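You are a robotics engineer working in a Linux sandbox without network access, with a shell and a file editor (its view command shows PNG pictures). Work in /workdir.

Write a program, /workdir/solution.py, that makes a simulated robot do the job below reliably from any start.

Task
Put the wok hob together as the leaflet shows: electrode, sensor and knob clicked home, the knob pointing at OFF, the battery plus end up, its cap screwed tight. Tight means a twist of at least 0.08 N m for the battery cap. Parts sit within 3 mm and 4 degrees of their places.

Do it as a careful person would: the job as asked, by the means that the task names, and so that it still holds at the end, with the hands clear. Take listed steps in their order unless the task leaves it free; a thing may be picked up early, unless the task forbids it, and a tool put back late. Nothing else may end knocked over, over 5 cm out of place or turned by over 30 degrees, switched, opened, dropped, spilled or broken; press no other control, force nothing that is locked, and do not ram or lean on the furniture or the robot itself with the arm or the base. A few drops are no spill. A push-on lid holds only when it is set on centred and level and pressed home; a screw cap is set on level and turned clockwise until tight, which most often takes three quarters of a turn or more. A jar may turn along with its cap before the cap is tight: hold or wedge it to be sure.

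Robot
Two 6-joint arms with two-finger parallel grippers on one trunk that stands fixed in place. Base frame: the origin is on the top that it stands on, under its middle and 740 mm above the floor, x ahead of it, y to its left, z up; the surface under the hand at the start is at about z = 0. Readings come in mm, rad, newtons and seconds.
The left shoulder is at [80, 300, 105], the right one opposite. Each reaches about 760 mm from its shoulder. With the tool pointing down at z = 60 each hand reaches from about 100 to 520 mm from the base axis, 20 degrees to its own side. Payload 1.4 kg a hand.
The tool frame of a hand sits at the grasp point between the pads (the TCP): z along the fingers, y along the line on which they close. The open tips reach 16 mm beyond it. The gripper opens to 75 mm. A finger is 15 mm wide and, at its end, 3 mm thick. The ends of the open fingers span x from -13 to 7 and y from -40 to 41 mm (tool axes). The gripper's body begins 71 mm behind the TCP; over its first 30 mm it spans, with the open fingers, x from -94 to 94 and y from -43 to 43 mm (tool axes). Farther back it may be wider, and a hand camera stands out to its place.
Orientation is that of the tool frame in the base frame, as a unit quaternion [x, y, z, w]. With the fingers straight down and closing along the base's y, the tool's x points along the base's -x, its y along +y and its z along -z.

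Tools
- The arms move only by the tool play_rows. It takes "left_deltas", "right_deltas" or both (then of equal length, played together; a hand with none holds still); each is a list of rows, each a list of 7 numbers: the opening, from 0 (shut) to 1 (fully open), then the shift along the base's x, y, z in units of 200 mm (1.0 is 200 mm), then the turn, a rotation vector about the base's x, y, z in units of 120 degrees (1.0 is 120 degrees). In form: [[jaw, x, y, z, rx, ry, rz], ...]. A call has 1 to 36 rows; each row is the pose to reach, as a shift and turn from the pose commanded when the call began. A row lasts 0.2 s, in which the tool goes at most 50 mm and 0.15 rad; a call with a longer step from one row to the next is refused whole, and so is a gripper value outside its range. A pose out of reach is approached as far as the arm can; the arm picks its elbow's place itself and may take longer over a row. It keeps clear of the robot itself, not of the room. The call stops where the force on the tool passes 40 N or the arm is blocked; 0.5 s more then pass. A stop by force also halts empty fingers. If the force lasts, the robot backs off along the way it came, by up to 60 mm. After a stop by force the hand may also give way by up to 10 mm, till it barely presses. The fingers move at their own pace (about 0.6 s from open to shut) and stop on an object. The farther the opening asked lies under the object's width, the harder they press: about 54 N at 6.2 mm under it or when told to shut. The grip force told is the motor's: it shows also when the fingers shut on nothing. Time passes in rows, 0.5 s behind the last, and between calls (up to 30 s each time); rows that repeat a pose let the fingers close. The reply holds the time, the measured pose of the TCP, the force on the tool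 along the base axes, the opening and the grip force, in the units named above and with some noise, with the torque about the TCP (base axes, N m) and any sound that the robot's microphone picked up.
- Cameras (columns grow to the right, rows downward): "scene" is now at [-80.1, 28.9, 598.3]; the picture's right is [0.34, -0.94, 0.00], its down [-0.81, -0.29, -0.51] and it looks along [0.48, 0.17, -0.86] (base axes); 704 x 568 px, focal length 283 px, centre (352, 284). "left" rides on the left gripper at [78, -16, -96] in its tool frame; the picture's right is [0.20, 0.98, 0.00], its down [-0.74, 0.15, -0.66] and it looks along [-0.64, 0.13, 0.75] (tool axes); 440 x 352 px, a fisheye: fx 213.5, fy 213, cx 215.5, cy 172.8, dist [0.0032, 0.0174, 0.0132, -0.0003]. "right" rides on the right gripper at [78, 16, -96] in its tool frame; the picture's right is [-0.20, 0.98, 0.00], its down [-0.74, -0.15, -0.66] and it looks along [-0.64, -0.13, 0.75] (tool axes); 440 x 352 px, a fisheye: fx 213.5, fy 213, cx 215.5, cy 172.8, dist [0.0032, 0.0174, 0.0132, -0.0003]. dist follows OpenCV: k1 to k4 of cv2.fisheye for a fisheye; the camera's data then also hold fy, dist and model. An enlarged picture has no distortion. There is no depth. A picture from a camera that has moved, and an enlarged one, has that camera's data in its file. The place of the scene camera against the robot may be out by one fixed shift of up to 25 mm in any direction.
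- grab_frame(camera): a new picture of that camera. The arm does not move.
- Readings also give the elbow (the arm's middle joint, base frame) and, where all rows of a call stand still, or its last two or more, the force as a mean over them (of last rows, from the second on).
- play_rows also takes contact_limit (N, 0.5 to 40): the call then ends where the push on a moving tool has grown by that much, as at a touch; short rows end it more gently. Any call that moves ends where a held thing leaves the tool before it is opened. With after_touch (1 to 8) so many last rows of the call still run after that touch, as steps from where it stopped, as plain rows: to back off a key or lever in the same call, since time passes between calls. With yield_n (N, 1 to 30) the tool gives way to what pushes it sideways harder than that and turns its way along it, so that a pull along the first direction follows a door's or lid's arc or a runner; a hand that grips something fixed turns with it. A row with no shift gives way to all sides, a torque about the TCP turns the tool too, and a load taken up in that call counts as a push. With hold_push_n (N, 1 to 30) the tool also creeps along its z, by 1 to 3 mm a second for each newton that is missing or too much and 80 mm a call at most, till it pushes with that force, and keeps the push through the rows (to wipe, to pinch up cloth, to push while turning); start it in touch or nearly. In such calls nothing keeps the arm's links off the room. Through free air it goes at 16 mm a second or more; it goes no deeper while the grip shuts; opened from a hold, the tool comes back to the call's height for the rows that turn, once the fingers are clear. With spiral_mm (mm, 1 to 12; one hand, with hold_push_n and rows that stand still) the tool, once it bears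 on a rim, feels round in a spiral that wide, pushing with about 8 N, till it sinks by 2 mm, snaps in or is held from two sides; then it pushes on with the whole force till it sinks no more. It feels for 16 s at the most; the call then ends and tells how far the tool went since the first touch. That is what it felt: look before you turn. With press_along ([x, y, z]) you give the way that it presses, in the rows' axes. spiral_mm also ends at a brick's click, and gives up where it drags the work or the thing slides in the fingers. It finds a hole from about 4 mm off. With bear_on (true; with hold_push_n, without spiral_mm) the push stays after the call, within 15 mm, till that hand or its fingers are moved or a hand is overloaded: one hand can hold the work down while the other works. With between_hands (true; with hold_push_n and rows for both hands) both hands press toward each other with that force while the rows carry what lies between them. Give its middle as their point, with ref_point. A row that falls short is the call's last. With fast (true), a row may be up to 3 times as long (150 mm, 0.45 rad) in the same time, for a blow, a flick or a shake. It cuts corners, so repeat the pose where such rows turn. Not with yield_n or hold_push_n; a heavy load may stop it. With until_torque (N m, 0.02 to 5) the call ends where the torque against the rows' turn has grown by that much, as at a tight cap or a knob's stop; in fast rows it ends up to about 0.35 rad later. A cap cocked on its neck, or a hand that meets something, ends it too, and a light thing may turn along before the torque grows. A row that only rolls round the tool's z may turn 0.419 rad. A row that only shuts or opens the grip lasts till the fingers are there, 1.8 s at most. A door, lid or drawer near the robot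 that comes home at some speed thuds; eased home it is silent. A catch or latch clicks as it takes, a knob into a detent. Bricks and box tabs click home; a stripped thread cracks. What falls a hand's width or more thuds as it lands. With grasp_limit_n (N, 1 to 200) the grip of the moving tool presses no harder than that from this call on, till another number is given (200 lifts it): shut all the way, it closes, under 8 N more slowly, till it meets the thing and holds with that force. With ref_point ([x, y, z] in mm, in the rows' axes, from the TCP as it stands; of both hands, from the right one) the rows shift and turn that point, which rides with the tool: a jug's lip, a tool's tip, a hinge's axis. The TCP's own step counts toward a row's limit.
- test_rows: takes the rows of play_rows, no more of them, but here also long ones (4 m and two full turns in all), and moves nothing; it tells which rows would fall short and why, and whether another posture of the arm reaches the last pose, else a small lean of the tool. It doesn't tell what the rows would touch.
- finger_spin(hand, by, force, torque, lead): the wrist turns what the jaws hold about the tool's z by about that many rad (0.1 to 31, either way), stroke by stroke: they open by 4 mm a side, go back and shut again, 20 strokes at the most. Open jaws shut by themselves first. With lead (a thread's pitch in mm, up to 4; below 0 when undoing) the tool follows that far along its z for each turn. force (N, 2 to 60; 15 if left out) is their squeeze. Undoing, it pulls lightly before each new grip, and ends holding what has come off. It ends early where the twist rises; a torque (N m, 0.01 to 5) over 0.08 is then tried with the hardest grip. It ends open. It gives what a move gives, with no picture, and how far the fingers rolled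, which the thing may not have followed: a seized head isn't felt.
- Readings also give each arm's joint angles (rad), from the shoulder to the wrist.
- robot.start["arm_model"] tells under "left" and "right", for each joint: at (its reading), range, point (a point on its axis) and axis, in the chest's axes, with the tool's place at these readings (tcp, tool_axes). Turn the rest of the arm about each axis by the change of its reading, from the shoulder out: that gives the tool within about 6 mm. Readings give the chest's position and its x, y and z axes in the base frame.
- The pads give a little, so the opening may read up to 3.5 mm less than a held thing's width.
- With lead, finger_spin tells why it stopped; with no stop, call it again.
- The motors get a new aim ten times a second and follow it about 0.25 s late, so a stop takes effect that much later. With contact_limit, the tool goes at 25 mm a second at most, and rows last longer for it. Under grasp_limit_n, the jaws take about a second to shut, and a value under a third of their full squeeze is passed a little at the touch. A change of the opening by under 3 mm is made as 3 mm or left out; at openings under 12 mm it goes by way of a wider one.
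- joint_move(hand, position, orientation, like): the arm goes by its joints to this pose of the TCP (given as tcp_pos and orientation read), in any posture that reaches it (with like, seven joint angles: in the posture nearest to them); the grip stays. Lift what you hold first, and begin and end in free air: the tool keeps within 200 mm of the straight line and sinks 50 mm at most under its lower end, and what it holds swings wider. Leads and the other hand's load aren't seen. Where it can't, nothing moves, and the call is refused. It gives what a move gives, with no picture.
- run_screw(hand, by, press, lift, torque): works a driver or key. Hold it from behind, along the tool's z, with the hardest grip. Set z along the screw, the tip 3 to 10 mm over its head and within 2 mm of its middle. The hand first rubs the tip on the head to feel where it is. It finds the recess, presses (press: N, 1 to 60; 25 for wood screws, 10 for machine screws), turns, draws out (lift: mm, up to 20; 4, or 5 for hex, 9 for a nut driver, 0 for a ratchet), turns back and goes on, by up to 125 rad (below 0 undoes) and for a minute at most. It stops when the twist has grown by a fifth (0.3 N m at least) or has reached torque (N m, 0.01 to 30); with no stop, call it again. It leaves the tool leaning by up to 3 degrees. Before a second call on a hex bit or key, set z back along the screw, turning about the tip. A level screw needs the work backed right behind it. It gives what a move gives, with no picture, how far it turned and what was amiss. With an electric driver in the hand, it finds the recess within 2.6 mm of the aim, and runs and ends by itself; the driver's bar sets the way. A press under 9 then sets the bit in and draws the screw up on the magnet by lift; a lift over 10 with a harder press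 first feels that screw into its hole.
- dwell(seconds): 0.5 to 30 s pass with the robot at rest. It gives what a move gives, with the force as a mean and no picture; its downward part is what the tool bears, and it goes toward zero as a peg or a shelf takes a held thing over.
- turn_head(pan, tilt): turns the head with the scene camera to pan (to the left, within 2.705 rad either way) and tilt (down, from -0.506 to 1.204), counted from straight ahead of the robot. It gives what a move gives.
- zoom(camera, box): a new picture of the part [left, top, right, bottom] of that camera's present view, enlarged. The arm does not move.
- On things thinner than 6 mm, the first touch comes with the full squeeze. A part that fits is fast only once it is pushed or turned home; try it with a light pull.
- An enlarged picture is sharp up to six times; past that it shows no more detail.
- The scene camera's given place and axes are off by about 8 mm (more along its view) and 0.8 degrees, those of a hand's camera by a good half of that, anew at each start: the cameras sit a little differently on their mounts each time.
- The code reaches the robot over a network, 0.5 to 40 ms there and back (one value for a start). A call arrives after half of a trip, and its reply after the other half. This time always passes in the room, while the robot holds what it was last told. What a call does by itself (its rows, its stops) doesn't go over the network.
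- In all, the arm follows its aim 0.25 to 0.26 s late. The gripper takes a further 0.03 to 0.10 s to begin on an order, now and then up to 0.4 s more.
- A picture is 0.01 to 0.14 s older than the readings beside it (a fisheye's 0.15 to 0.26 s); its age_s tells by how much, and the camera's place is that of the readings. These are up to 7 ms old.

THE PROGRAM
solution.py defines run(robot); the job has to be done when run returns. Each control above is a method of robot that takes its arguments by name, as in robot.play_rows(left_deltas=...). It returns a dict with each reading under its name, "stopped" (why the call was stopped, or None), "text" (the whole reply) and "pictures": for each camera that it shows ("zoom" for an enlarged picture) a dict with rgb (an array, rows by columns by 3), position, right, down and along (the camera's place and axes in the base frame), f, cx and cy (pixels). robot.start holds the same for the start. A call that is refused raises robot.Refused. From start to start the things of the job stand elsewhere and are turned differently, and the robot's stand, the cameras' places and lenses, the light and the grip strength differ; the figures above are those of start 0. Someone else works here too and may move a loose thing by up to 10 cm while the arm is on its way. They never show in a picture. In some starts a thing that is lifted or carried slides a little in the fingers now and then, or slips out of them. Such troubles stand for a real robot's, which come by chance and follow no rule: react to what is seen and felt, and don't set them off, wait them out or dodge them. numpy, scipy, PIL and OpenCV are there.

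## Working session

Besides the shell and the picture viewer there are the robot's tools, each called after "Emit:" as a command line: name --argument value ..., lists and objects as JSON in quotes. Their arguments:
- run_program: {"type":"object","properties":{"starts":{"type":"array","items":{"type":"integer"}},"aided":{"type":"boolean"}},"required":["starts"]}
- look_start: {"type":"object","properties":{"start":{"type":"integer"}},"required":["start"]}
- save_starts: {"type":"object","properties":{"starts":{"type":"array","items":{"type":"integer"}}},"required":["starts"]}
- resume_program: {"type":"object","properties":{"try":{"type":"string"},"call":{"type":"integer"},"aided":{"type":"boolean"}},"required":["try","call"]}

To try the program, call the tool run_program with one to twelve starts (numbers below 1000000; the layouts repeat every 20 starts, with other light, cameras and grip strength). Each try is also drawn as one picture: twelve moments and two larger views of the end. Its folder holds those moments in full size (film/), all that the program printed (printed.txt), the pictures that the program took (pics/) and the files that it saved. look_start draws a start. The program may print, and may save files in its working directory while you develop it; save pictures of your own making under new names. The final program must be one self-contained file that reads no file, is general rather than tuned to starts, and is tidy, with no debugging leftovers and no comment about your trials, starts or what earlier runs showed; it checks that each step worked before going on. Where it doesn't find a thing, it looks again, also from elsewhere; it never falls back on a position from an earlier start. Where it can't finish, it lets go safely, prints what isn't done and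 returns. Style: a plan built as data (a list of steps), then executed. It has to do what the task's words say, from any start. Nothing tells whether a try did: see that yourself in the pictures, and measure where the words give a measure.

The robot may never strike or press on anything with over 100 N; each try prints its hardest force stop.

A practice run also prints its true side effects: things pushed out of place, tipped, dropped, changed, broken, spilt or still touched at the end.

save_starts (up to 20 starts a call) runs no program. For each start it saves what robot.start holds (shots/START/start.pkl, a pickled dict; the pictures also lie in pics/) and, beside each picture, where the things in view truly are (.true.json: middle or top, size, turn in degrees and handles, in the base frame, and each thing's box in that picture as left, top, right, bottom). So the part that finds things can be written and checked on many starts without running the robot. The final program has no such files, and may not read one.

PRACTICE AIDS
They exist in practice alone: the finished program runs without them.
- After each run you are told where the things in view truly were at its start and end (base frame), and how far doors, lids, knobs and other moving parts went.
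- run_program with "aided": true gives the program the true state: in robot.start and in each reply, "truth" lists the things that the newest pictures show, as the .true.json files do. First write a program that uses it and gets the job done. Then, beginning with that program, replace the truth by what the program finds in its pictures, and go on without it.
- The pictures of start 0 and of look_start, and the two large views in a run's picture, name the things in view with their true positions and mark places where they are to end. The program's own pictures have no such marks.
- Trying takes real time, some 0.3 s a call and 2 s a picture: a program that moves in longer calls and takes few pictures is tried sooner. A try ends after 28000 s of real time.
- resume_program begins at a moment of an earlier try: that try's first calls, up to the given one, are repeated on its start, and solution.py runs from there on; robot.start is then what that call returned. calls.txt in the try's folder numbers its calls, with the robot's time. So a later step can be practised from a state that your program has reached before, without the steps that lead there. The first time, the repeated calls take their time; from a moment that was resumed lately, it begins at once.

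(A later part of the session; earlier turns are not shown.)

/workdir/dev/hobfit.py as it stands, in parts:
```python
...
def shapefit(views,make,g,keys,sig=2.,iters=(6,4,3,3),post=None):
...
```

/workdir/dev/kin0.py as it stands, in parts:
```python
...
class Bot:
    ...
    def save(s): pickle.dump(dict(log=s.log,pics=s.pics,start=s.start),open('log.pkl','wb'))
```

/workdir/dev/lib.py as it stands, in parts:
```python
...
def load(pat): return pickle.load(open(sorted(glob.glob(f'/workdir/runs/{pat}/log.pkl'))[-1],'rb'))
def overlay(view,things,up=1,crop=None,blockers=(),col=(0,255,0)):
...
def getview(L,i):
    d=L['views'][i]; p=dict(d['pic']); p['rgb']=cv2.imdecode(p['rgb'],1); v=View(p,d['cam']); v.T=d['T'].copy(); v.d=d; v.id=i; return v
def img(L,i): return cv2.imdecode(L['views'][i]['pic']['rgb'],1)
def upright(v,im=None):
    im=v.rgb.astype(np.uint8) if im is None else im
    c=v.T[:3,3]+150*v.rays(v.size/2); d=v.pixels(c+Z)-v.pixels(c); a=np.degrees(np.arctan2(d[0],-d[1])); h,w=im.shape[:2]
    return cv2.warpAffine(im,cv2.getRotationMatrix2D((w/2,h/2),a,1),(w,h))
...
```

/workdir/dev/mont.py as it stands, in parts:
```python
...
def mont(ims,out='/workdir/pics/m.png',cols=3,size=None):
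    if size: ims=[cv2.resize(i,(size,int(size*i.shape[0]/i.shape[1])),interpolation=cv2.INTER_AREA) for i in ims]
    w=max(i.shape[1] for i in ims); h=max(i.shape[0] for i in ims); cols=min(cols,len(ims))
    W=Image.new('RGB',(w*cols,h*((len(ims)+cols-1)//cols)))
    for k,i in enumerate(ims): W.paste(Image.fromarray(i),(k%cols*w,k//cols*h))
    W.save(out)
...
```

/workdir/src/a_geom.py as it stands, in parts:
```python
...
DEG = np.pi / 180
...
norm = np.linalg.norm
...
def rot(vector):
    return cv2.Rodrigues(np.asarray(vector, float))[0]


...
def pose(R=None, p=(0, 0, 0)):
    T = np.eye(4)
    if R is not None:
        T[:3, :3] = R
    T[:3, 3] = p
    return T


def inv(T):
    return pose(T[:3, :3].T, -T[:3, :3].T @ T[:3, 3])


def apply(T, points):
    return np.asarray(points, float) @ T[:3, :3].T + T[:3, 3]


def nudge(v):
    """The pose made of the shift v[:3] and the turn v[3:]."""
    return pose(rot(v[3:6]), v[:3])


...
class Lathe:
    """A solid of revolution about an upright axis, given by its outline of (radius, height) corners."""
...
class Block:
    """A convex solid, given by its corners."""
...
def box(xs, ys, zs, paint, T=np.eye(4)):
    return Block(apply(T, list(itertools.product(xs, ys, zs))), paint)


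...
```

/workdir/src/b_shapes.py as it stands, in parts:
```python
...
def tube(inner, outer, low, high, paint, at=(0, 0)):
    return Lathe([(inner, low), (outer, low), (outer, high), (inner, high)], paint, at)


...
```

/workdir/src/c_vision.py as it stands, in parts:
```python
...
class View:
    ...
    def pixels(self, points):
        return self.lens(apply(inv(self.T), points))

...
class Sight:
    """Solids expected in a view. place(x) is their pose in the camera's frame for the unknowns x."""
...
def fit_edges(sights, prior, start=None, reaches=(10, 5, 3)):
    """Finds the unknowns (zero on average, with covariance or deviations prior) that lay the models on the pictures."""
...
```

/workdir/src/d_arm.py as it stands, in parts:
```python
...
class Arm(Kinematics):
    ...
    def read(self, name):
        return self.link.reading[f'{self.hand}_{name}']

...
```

View /workdir/start0/pics/000_scene.png

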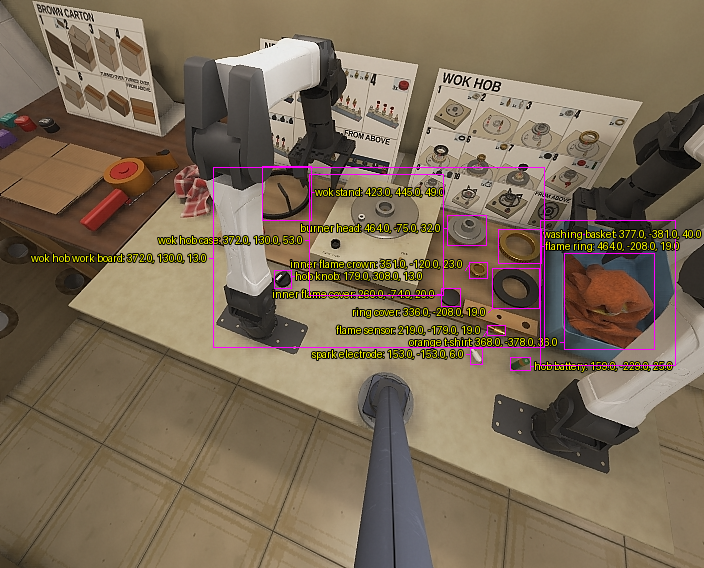

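```bash
cd /workdir/dev; cat mont.py; cat > t1.py <<'E'
from lib import *
L=load('007*')
for i,v in enumerate(L['views']):
    if i>=30: print(i,v['cam'],v['tag'],end=' | ')
ids=[i for i,v in enumerate(L['views']) if v['tag'] in ('inner flame cover','inner flame crown','spark electrode','flame sensor')]
mont([cv2.resize(upright(getview(L,i)) if L['views'][i]['cam']!='scene' else img(L,i)[:,68:636],(400,400)) for i in ids])
E
python3 t1.py; cat ../shots/0/pics/000_scene.true.json | head -c 2500
```

```text
import sys,pickle,glob
import numpy as np, cv2
from PIL import Image
def mont(ims,out='/workdir/pics/m.png',cols=3,size=None):
    if size: ims=[cv2.resize(i,(size,int(size*i.shape[0]/i.shape[1])),interpolation=cv2.INTER_AREA) for i in ims]
    w=max(i.shape[1] for i in ims); h=max(i.shape[0] for i in ims); cols=min(cols,len(ims))
    W=Image.new('RGB',(w*cols,h*((len(ims)+cols-1)//cols)))
    for k,i in enumerate(ims): W.paste(Image.fromarray(i),(k%cols*w,k//cols*h))
    W.save(out)
def last(k=-1): return pickle.load(open(sorted(glob.glob('/workdir/runs/*/log.pkl'))[k],'rb'))
30 right  | 31 right fish | 32 right inner flame cover | 33 right fish | 34 right inner flame cover | 35 right fish | 36 right inner flame crown | 37 right fish | 38 right inner flame crown | 39 right fish | 40 right spark electrode | 41 right fish | 42 right spark electrode | 43 right fish | 44 right flame sensor | 45 right fish | 46 right flame sensor | 47 scene inner flame cover | 48 scene inner flame crown | 49 scene spark electrode | 50 scene flame sensor | 51 scene grip | 52 scene grip | 53 scene grip | 54 scene grip | 55 scene grip | 56 scene grip | 57 right self | 58 right self | 59 right self | 60 right self | 61 left self | 62 left self | 63 left self | 64 left self | {"time_s": 0.0, "things":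 [{"name": "burner head", "centre": [464.0, -75.0, 32.0], "size": [96.0, 96.0, 40.0], "yaw": -90.0, "tilt": 0, "foot_top_z": [12.0, 52.0], "box": [447, 215, 486, 245]}, {"name": "flame ring", "centre": [464.0, -208.0, 19.0], "size": [96.0, 96.0, 14.0], "yaw": -90.0, "tilt": 0, "foot_top_z": [12.0, 26.0], "box": [498, 229, 541, 263]}, {"name": "ring cover", "centre": [336.0, -208.0, 19.0], "size": [100.0, 100.0, 14.0], "yaw": -90.0, "tilt": 0, "foot_top_z": [12.0, 27.0], "box": [492, 268, 539, 308]}, {"name": "inner flame crown", "centre": [351.0, -120.0, 23.0], "size": [38.0, 38.0, 22.0], "yaw": -73.0, "tilt": 0, "foot_top_z": [12.0, 34.0], "box": [469, 262, 487, 278]}, {"name": "inner flame cover", "centre": [260.0, -74.0, 20.0], "size": [42.0, 42.0, 16.0], "yaw": 169.0, "tilt": 0, "foot_top_z": [12.0, 28.0], "box": [441, 288, 460, 306]}, {"name": "wok stand", "centre": [423.0, 445.0, 49.0], "size": [186.0, 186.0, 74.0], "yaw": 96.0, "tilt": 0, "foot_top_z": [12.0, 86.0], "box": [262, 166, 311, 220]}, {"name": "knob collar", "centre": [280.0, 437.0, 17.0], "size": [48.0, 46.0, 9.0], "yaw": -179.0, "tilt": 0, "foot_top_z": [12.0, 21.0]}, {"name": "hob battery", "centre": [159.0, -229.0, 25.0], "size": [14.0, 14.0, 50.0], "yaw": -93.0, "tilt": 0, "foot_top_z": [0.0, 51.0], "box": [510, 357, 530, 370]}, {"name": "spark electrode", "centre": [153.0, -153.0, 6.0], "size": [12.0, 12.0, 35.0], "yaw": 134.0, "tilt": 90, "foot_top_z": [-1.0, 13.0], "box": [470, 348, 482, 364]}, {"name": "flame sensor", "centre": [219.0, -179.0, 19.0], "size": [13.0, 13.0, 37.0], "yaw": -96.0, "tilt": 90, "foot_top_z": [12.0, 25.0], "box": [487, 325, 505, 335]}, {"name": "hob knob", "centre": [179.0, 308.0, 13.0], "size": [38.0, 38.0, 27.0], "yaw": 77.0, "tilt": 0, "foot_top_z": [0.0, 27.0], "box":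 [274, 270, 291, 288]}, {"name": "battery cap", "centre": [200.0, 431.0, 13.0], "size": [30.0, 30.0, 25.0], "yaw": 116.0, "tilt": 0, "foot_top_z": [0.0, 25.0]}, {"name": "orange t-shirt", "centre": [368.0, -378.0, 36.0], "corners": [[268.0, -449.0, 8.0], [317.0, -479.0, 8.0], [485.0, -331.0, 12.0], [412.0, -279.0, 6.0]], "top_z": 115.0, "own_corners": [[372.0, -457.0, 5.0], [364.0, -385.0, 5.0], [466.0, -329.0, 5.0], [291.0, -433.0, 5.0]], "lies_open": 0.21, "neck": [391.0, -294.0, 9.0], "box": [564, 253, 654, 349]}, {"name": "washing basket", "centre": [377.0, -381.0, 40.0], "size": [300.0, 214.0, 80.0], "yaw": 0.0, "tilt": 0, "foot_top_z": [0.0, 80.0], "box": [5
```

View /workdir/pics/m.png

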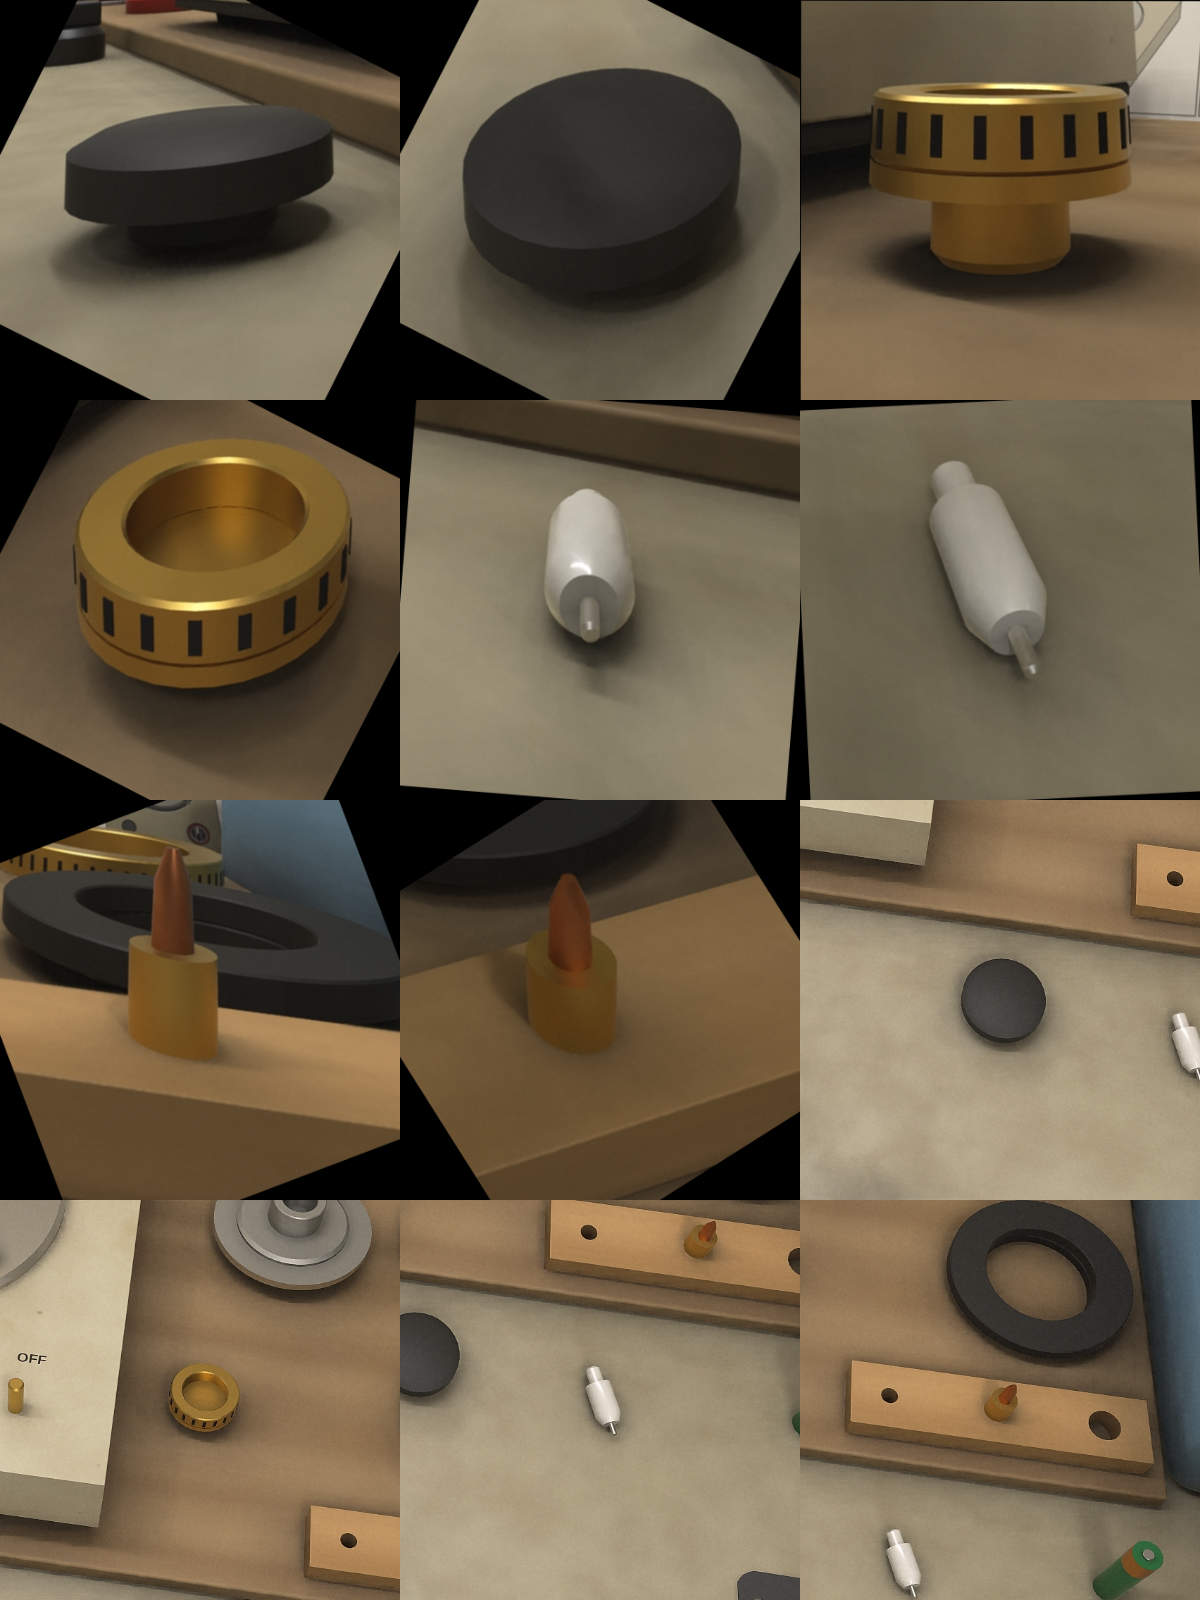

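```bash
cd /workdir/dev; cat > partfit.py <<'E'
from lib import *
from hobfit import shapefit
import sys
Ls={'006':load('006*'),'007':load('007*')}
def truth(L):
    tr={t['name']:t for t in L['start']['truth']}
    for c in L['calls']:
        for t in c['r'].get('truth') or []: tr[t['name']]=t
    return tr
def G(g): return type('G',(),g)
def electrode(g):
    g=G(g); return [Lathe([(0,0),(g.sr-g.c,0),(g.sr,g.c),(g.sr,g.sl),(g.r,g.sl),(g.r,g.z1),(g.r2,g.z2),(g.pr,g.z2),(g.pr,g.h-1),(.5,g.h),(0,g.h)],'white')]
def sensor(g):
    g=G(g); return [Lathe([(0,0),(g.sr-g.c,0),(g.sr,g.c),(g.sr,g.sl),(g.r,g.sl),(g.r,g.z1),(g.pr,g.z1),(g.pr,g.z2),(g.tr,g.h),(0,g.h)],'white')]
def battery(g):
    g=G(g); return [Lathe([(0,0),(g.r,0),(g.r,g.z0),(g.r,g.z1),(g.r,g.z2),(g.nr,g.z2),(g.nr,g.h),(0,g.h)],'white')]
def head(g):
    g=G(g); return [Lathe([(0,0),(g.sr-1.2,0),(g.sr,1.2),(g.sr,g.z0),(g.r,g.z0),(g.r,g.z1),(g.r2,g.z1),(g.r2,g.z2-g.c2),(g.r2-g.c3,g.z2),(g.to,g.z2),(g.to,g.h-g.c4),(g.to-g.c4,g.h),(g.ti+g.c5,g.h),(g.ti,g.h-g.c5),(g.ti,g.zf),(0,g.zf)],'white')]
def ring(g):
    g=G(g); return [Lathe([(g.ri,0),(g.r,0),(g.r,g.h-g.c),(g.r-g.c,g.h),(g.ri+g.c2,g.h),(g.ri,g.h-g.c2)],'white')]
def cover(g):
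    g=G(g); return [Lathe([(g.ri,0),(g.sr-1,0),(g.sr,1),(g.sr,g.z0),(g.r,g.z0),(g.r,g.z1),(g.r2,g.h),(g.ri+g.c,g.h),(g.ri,g.h-g.c)],'white')]
def crown(g):
    g=G(g); return [Lathe([(0,0),(g.sr-g.c,0),(g.sr,g.c),(g.sr,g.z0),(g.r,g.z0),(g.r,g.h-g.c2),(g.r-g.c2,g.h),(g.ri+g.c3,g.h),(g.ri,g.h-g.c3),(g.ri,g.zf),(0,g.zf)],'white')]
def lid(g):
    g=G(g); return [Lathe([(0,0),(g.sr-1,0),(g.sr,1),(g.sr,g.z0),(g.r,g.z0),(g.r,g.z1),(0,g.h)],'white')]
def collar(g):
    g=G(g); return [Lathe([(g.ri,0),(g.r,0),(g.r,g.z1),(g.r2,g.h),(g.ri+g.c,g.h),(g.ri,g.h-g.c)],'white')]
def knob(g):
    g=G(g); return [Lathe([(0,0),(g.r,0),(g.r,g.z1),(g.r2,g.z2),(0,g.z2)],'white'),box((-g.l,g.l),(-g.w,g.w),(g.z2,g.h),'')]
def cap(g):
    g=G(g); return [Lathe([(0,0),(g.r,0),(g.r,g.z1),(g.r2,g.h),(0,g.h)],'white')]
P={'spark electrode':(electrode,dict(sr=3.2,c=1,sl=9,r=6,z1=25,r2=3.5,z2=29,pr=1,h=35)),
'flame sensor':(sensor,dict(sr=4.2,c=1,sl=9,r=6.5,z1=22,pr=3,z2=31,tr=1,h=37)),
'hob battery':(battery,dict(r=7,z0=36,z1=47,z2=49,nr=2.7,h=50.5)),
'burner head':(head,dict(sr=15,z0=13,r=48,z1=20,r2=35,z2=26,c2=1.5,c3=1.5,to=15,h=40,c4=1,ti=10.5,c5=1,zf=26)),
'flame ring':(ring,dict(ri=35.5,r=48,h=14,c=1,c2=1)),
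'ring cover':(cover,dict(ri=30,sr=35,z0=5,r=50,z1=12,r2=47,h=14.5,c=1)),
'inner flame crown':(crown,dict(sr=10,c=1,z0=10,r=19,h=22,c2=1,ri=12,c3=1,zf=14)),
'inner flame cover':(lid,dict(sr=11.5,z0=6,r=21,z1=13.5,h=16)),
'knob collar':(collar,dict(ri=4.5,r=23,z1=7,r2=21,h=9,c=1)),
'hob knob':(knob,dict(r=19,z1=14,r2=17,z2=16,l=17,w=5,h=27)),
'battery cap':(cap,dict(r=15,z1=23.5,r2=13.5,h=25))}
if __name__=='__main__':
  ims=[]
  for n in sys.argv[1:]:
    n=[k for k in P if n in k][0]; make,g=P[n]; V=[]
    for L in Ls.values():
        tr=truth(L); W=np.array([372,tr['flame ring']['centre'][1]+338,0.]); t=tr[n]
        vs=[getview(L,i) for i,v in enumerate(L['views']) if v['tag']==n]
        if not vs: continue
        best=None
        for yaw in (np.arange(4)*90 if t['tilt']>20 or 'hob knob'==n else [0]):
            R=rot(Z*(t['yaw']+yaw)*DEG)@rot(Y*t['tilt']*DEG); T=pose(R,np.array(t['centre'])-W)@pose(p=-Z*g['h']/2)
            f=fit_edges([Sight(v,make(g),lambda x,v=v:inv(v.T)@T@nudge(x)) for v in vs],[3,3,3,.3 if t['tilt']>20 else .01,.3 if t['tilt']>20 else .01,.1],reaches=(25,15,8,5))
            if best is None or f.share>best[0]: best=f.share,T@nudge(f.x),yaw
        print(n,t,best[0],best[2],best[1][:3,2:].T)
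        for v in vs:
            v.T=v.T0=inv(best[1])@v.T; v.sig=[1,1,1,.005,.005,.005]; V.append(v)
    g=shapefit(V,make,g,list(g),iters=(14,10,8,6,4,3,3))
    for v in V:
        im=overlay(v,[(make(g),np.eye(4))],up=2 if v.camera!='scene' else 3); im=(255*(im/255)**.65).astype(np.uint8)
        if v.camera=='scene':
            c=(v.pixels(Z*g['h']/2)*3).astype(int); r=int(max(150,3*1.2*make(g)[0].reach*v.focal[0]/norm(v.T[:3,3]))); im=im[max(0,c[1]-r):c[1]+r,max(0,c[0]-r):c[0]+r]
        ims.append(cv2.resize(im,(520,520),interpolation=cv2.INTER_AREA))
  mont(ims)
E
python3 partfit.py electrode sensor
```

```text
spark electrode {'name': 'spark electrode', 'centre': [198.0, -96.0, 6.0], 'size': [12.0, 12.0, 35.0], 'yaw': -170.0, 'tilt': 90, 'foot_top_z': [-1.0, 13.0]} 0.5611650485436893 270 [[  -0.17    0.99   -0.01]
 [-171.62 -243.13    6.66]]
spark electrode {'name': 'spark electrode', 'centre': [164.0, -137.0, 6.0], 'size': [12.0, 12.0, 35.0], 'yaw': 109.0, 'tilt': 90, 'foot_top_z': [-1.0, 13.0]} 0.3923766816143498 90 [[  -0.95   -0.32   -0.02]
 [-191.17 -262.13    7.88]]
sr=3.51(0.02), c=1.03(0.02), sl=8.89(0.04), r=6.18(0.02), z1=24.82(0.09), r2=4.03(0.02), z2=28.75(0.09), pr=1.23(0.02), h=35.05(0.10)
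flame sensor {'name': 'flame sensor', 'centre': [153.0, -180.0, 7.0], 'size': [13.0, 13.0, 37.0], 'yaw': 142.0, 'tilt': 90, 'foot_top_z': [0.0, 13.0]} 0.453125 180 [[   0.78   -0.62   -0.  ]
 [-233.26 -299.22    7.13]]
flame sensor {'name': 'flame sensor', 'centre': [247.0, -180.0, 36.0], 'size': [13.0, 13.0, 37.0], 'yaw': -90.0, 'tilt': 0, 'foot_top_z': [17.0, 54.0]} 0.5254988913525499 0 [[  -0.      0.      1.  ]
 [-125.44 -309.88   18.18]]
sr=4.50(0.02), c=1.02(0.03), sl=8.97(0.05), r=6.48(0.02), z1=21.94(0.08), pr=3.02(0.03), z2=31.18(0.15), tr=0.99(0.05), h=36.95(0.13)
```

View /workdir/pics/m.png

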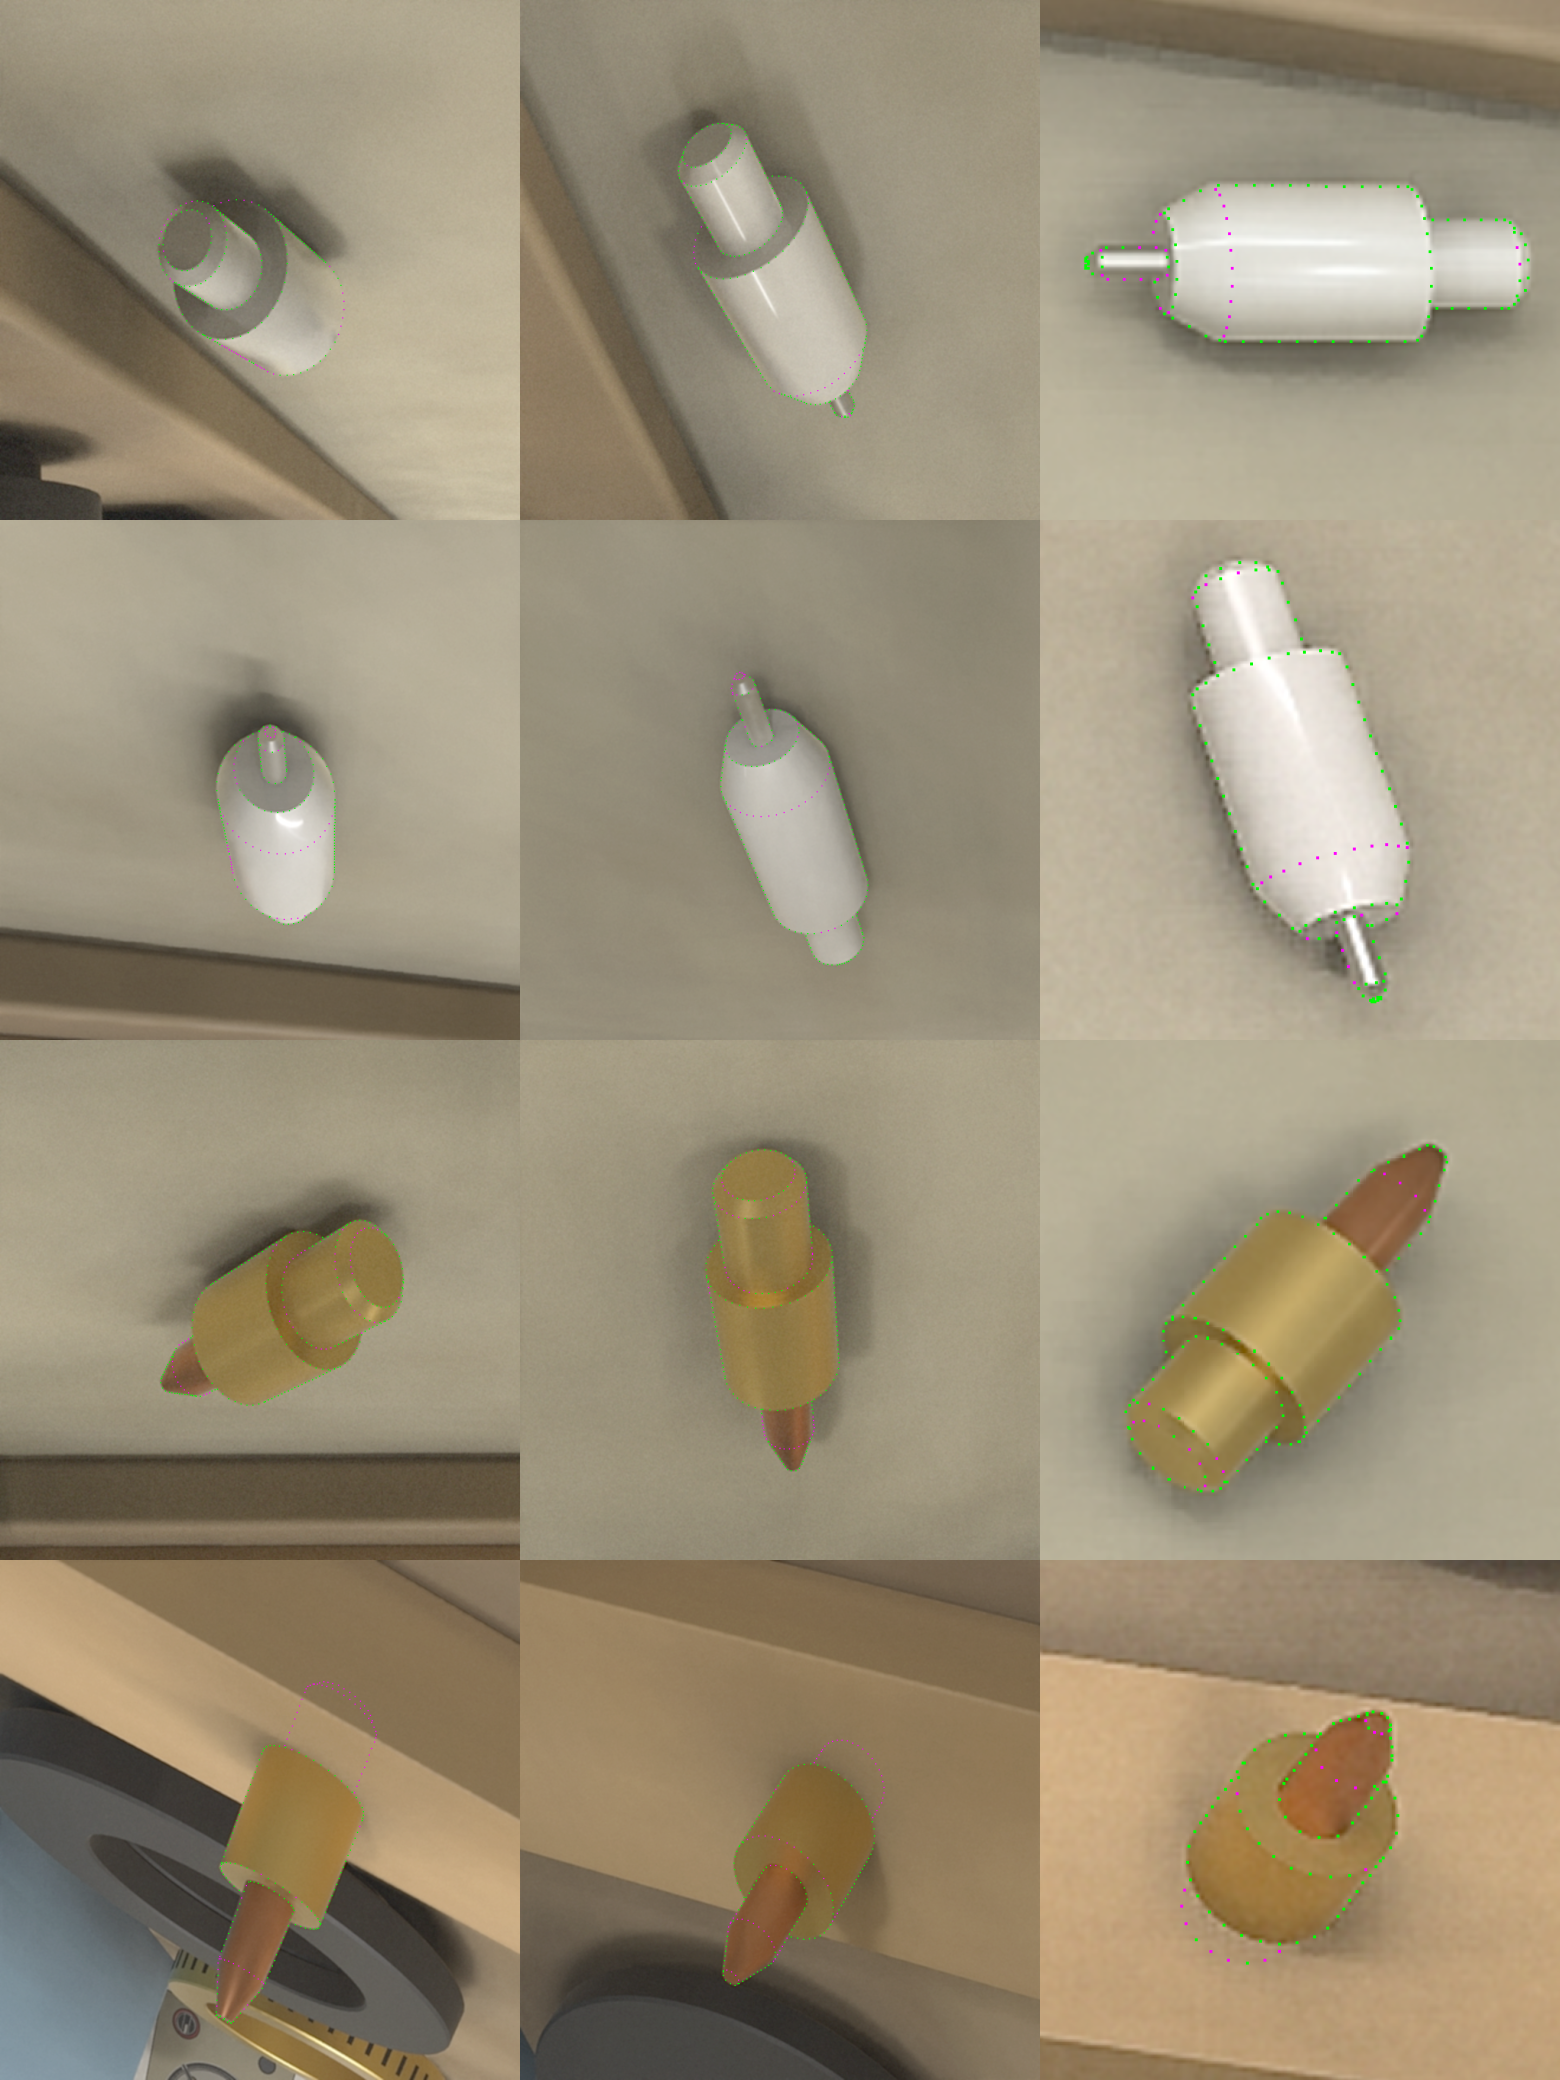

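```bash
cd /workdir/dev; sed -i 's/print(n,t,best\[0\],best\[2\],best\[1\]\[:3,2:\].T)/print(n,t["size"],t["foot_top_z"],round(best[0],2),best[2],best[1][:3,3],np.array(t["centre"])-W)/; s/(520,520)/(440,440)/' partfit.py; python3 partfit.py 'burner head' 'flame ring' 'ring cover'
```

```text
burner head [96.0, 96.0, 40.0] [12.0, 52.0] 0.29 0 [  92.33 -204.86   11.02] [  92. -205.   32.]
sr=15.00(2.00), z0=13.94(0.58), r=48.15(0.08), z1=19.16(0.58), r2=34.34(0.07), z2=24.01(0.58), c2=-0.25(0.12), c3=1.77(0.08), to=16.01(0.04), h=40.46(0.56), c4=0.11(0.06), ti=10.52(0.04), c5=0.02(0.04), zf=23.66(0.60)
flame ring [96.0, 96.0, 14.0] [12.0, 26.0] 0.58 0 [  92.85 -338.81   12.56] [  92. -338.   19.]
ri=35.08(0.06), r=48.11(0.07), h=13.61(0.06), c=0.59(0.03), c2=0.52(0.05)
ring cover [100.0, 100.0, 14.0] [12.0, 27.0] 0.38 0 [ -34.34 -338.92   12.32] [ -36. -338.   19.]
ri=30.05(0.06), sr=35.00(2.00), z0=6.58(0.12), r=50.08(0.08), z1=13.66(0.10), r2=50.08(0.08), h=13.70(0.09), c=-0.05(0.05)
```

View /workdir/pics/m.png

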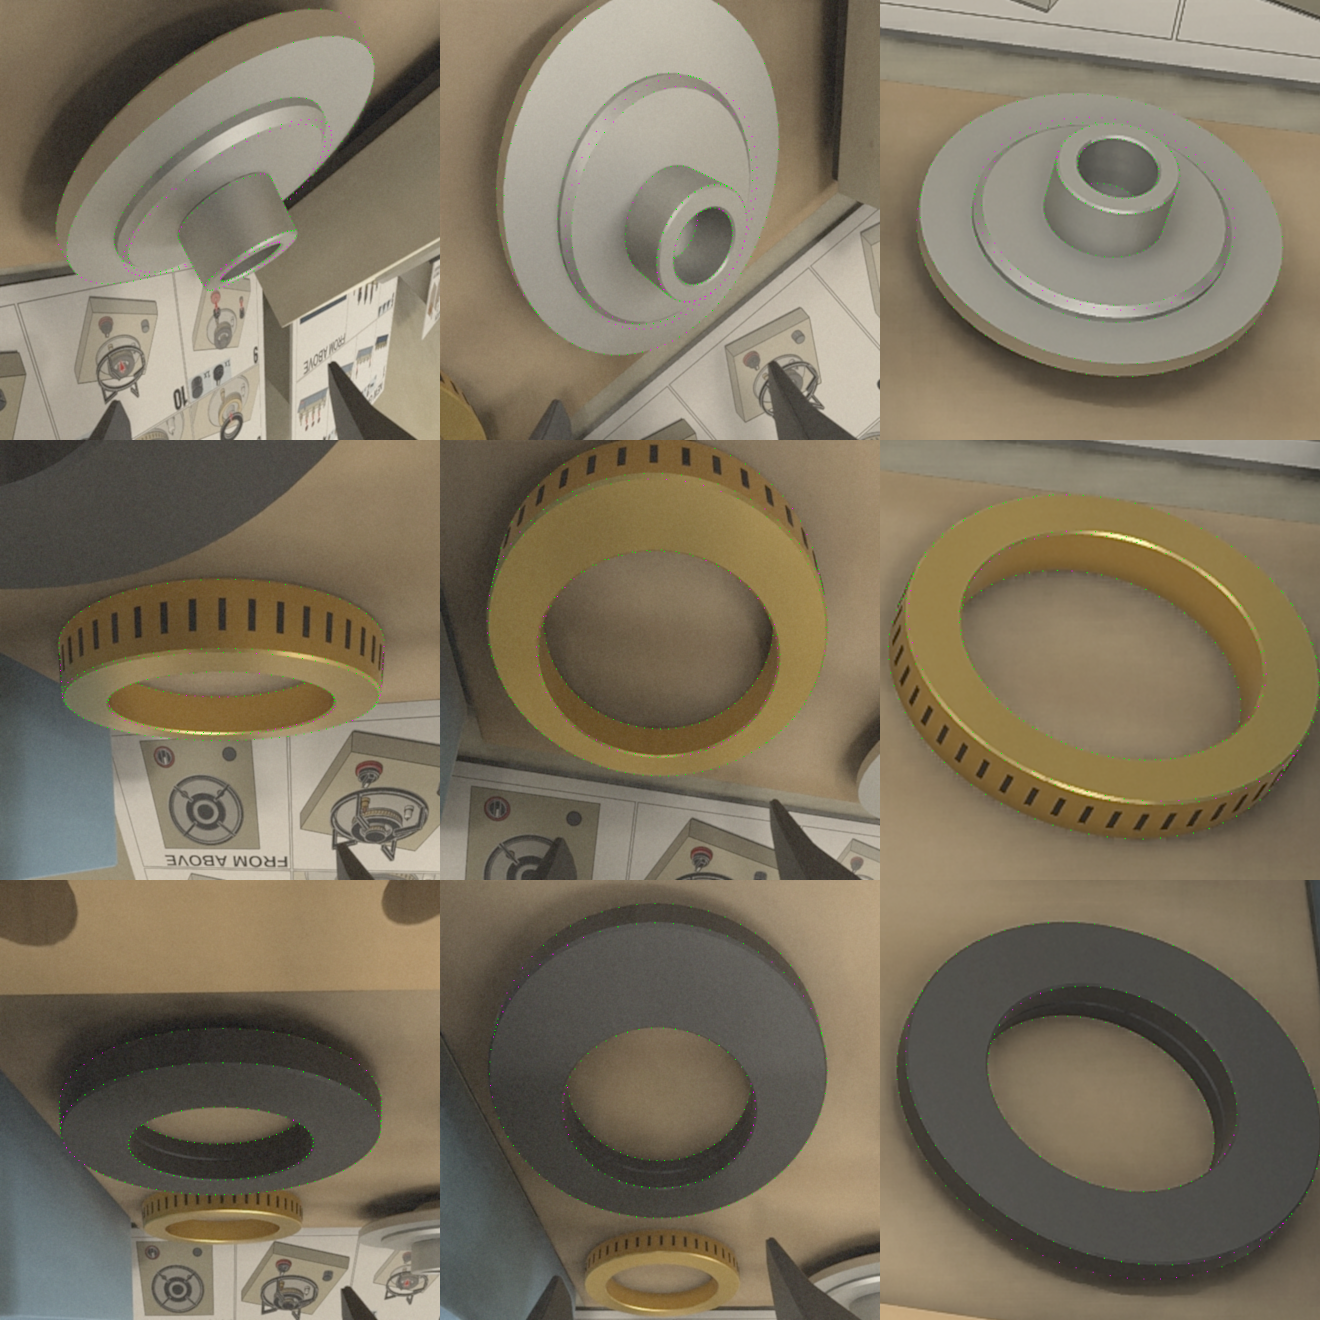

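```bash
cd /workdir/dev; python3 - <<'E'
s=open('partfit.py').read()
s=s.replace("dict(sr=15,z0=13,r=48,z1=20,r2=35,z2=26,c2=1.5,c3=1.5,to=15,h=40,c4=1,ti=10.5,c5=1,zf=26)","dict(sr=15,z0=14,r=48,z1=19,r2=34.5,z2=24,c2=2,c3=2,to=16,h=40,c4=.8,ti=10.5,c5=.8,zf=24)")
s=s.replace("dict(ri=30,sr=35,z0=5,r=50,z1=12,r2=47,h=14.5,c=1)","dict(ri=30,sr=34.5,z0=7,r=50,z1=13.6,r2=49.3,h=14.3,c=.7)")
s=s.replace("iters=(14,10,8,6,4,3,3)","iters=(3,3,2,2,2) if n in ('burner head','ring cover') else (14,10,8,6,4,3,3)")
open('partfit.py','w').write(s)
E
python3 partfit.py 'burner head' 'ring cover'; python3 partfit.py crown 'inner flame cover' 'hob battery' collar 'hob knob' cap; python3 -c "
from PIL import Image
im=Image.open('/workdir/pics/m.png'); print(im.size); im.resize((im.width*3//4,im.height*3//4)).save('/workdir/pics/m.png')"
```

```text
burner head [96.0, 96.0, 40.0] [12.0, 52.0] 0.48 0 [  92.46 -204.75   11.16] [  92. -205.   32.]
sr=15.00(2.00), z0=14.84(0.58), r=48.01(0.08), z1=19.99(0.58), r2=34.23(0.06), z2=24.51(0.58), c2=2.53(0.09), c3=2.05(0.06), to=15.98(0.04), h=41.25(0.56), c4=0.13(0.06), ti=10.52(0.05), c5=0.02(0.04), zf=24.43(0.60)
ring cover [100.0, 100.0, 14.0] [12.0, 27.0] 0.58 0 [ -35.83 -338.45   12.79] [ -36. -338.   19.]
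ri=30.00(0.06), sr=34.50(2.00), z0=6.40(0.13), r=50.00(0.08), z1=13.42(0.12), r2=49.63(0.09), h=13.95(0.09), c=0.36(0.06)
inner flame crown [38.0, 38.0, 22.0] [12.0, 34.0] 0.79 0 [ -35.71 -233.78   15.1 ] [ -34. -234.   23.]
inner flame crown [38.0, 38.0, 22.0] [12.0, 34.0] 0.53 0 [ -48.59 -174.72   12.67] [ -49. -174.   23.]
sr=9.98(0.04), c=1.47(0.06), z0=9.98(0.05), r=18.96(0.03), h=22.03(0.06), c2=0.62(0.02), ri=12.42(0.03), c3=0.63(0.02), zf=13.69(0.08)
inner flame cover [42.0, 42.0, 16.0] [12.0, 28.0] 1.0 0 [-116.18 -188.42   11.33] [-117. -188.   20.]
inner flame cover [42.0, 42.0, 16.0] [0.0, 16.0] 0.49 0 [-199.47 -173.      0.9 ] [-199. -173.    8.]
sr=11.82(0.12), z0=6.65(0.14), r=20.97(0.04), z1=13.67(0.14), h=16.00(2.00)
hob battery [14.0, 14.0, 50.0] [0.0, 51.0] 0.59 0 [-163.33 -363.05    1.06] [-165. -362.   25.]
r=6.96(0.02), z0=36.74(0.14), z1=48.97(0.17), z2=48.98(0.17), nr=2.66(0.04), h=50.06(0.17)
knob collar [48.0, 46.0, 9.0] [12.0, 21.0] 0.19 0 [-105.56  289.8    11.87] [-107.  289.   17.]
ri=4.41(0.04), r=23.63(0.06), z1=8.17(0.07), r2=23.00(0.07), h=8.69(0.07), c=0.46(0.05)
hob knob [38.0, 38.0, 27.0] [12.0, 39.0] 0.4 270 [-86.29 174.26  11.32] [-87. 174.  25.]
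r=18.97(0.05), z1=12.12(0.06), r2=15.83(0.07), z2=14.99(0.06), l=16.46(0.05), w=5.11(0.03), h=25.98(0.08)
battery cap [30.0, 30.0, 25.0] [12.0, 37.0] 0.51 0 [-122.74  371.2    13.32] [-122.  371.   25.]
r=14.98(0.04), z1=23.40(0.08), r2=14.16(0.06), h=24.53(0.08)
(1320, 3080)
```

View /workdir/pics/m.png

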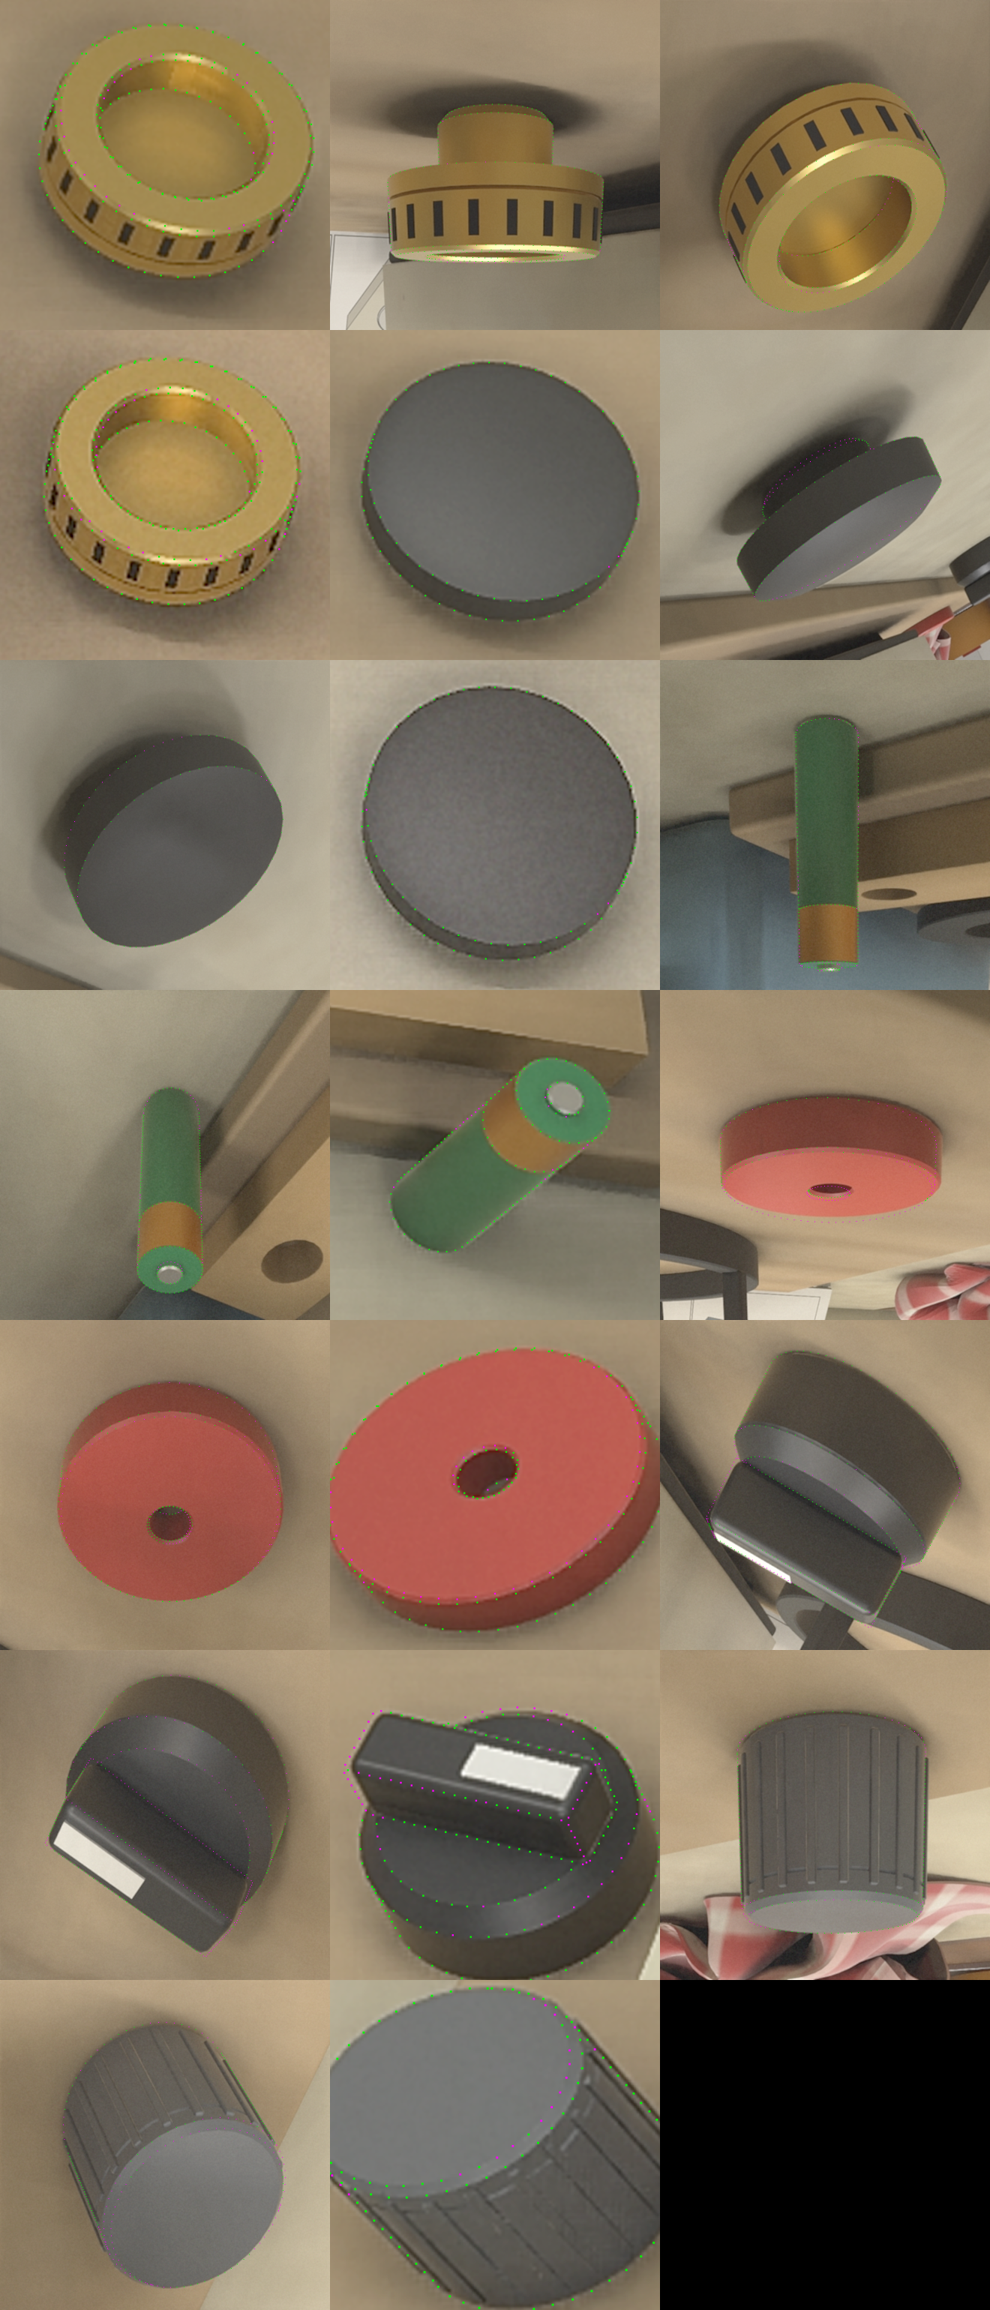

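```bash
cd /workdir/dev; cat > t2.py <<'E'
from partfit import *
def stand(g):
    g=G(g); S=[tube(g.ri,g.r,0,g.z0,'k')]
    for k in range(4):
        T=pose(rot(Z*(k*90+45)*DEG))
        S.append(box((g.p0,g.p1),(-g.w,g.w),(g.z0,g.h),'k',T))
        S.append(Block(apply(T,[(x,y,z) for x,zs in ((g.p0,(g.a0,g.a1)),(g.e,(g.b0,g.b1))) for z in zs for y in (-g.w,g.w)]),'k'))
    return S
g=dict(ri=85,r=93,z0=16,p0=84.5,p1=92.5,w=4,h=74,a0=65,a1=73,e=50,b0=55,b1=63)
L=Ls['006']; tr=truth(L); W=np.array([372,tr['flame ring']['centre'][1]+338,0.]); t=tr['wok stand']; print(t)
V=[getview(L,i) for i,v in enumerate(L['views']) if v['tag']=='wok stand']
best=None
for yaw in (0,45):
    T=pose(rot(Z*(t['yaw']+yaw)*DEG),np.array(t['centre'])-W-37*Z)
    f=fit_edges([Sight(v,stand(g),lambda x,v=v:inv(v.T)@T@nudge(x)) for v in V],[3,3,1,.01,.01,.1],reaches=(15,8,5)); print(yaw,f.share,f.x)
    if best is None or f.share>best[0]: best=f.share,T@nudge(f.x)
for v in V: v.T=v.T0=inv(best[1])@v.T; v.sig=[1,1,1,.005,.005,.005]
g=shapefit(V,stand,g,list(g),iters=(14,10,8,6,4,3,3),sig=4)
mont([(255*(overlay(v,[(stand(g),np.eye(4))],up=1.7 if v.camera!='scene' else 1.1)/255)**.6).astype(np.uint8) for v in V],cols=2)
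E
python3 t2.py
```

```text
{'name': 'wok stand', 'centre': [422.0, 364.0, 49.0], 'size': [186.0, 186.0, 74.0], 'yaw': -2.0, 'tilt': 0, 'foot_top_z': [12.0, 86.0]}
0 0.37167713871435476 [-0.42 -0.58  0.02  0.01 -0.01  0.  ]
45 0.2330004755111745 [-0.15 -0.19 -0.36 -0.   -0.02 -0.  ]
ri=84.70(0.11), r=92.57(0.12), z0=13.44(0.09), p0=86.09(0.11), p1=93.49(0.11), w=3.35(0.04), h=73.54(0.15), a0=63.30(0.25), a1=74.06(0.18), e=47.38(0.36), b0=55.41(0.36), b1=60.00(0.24)
```

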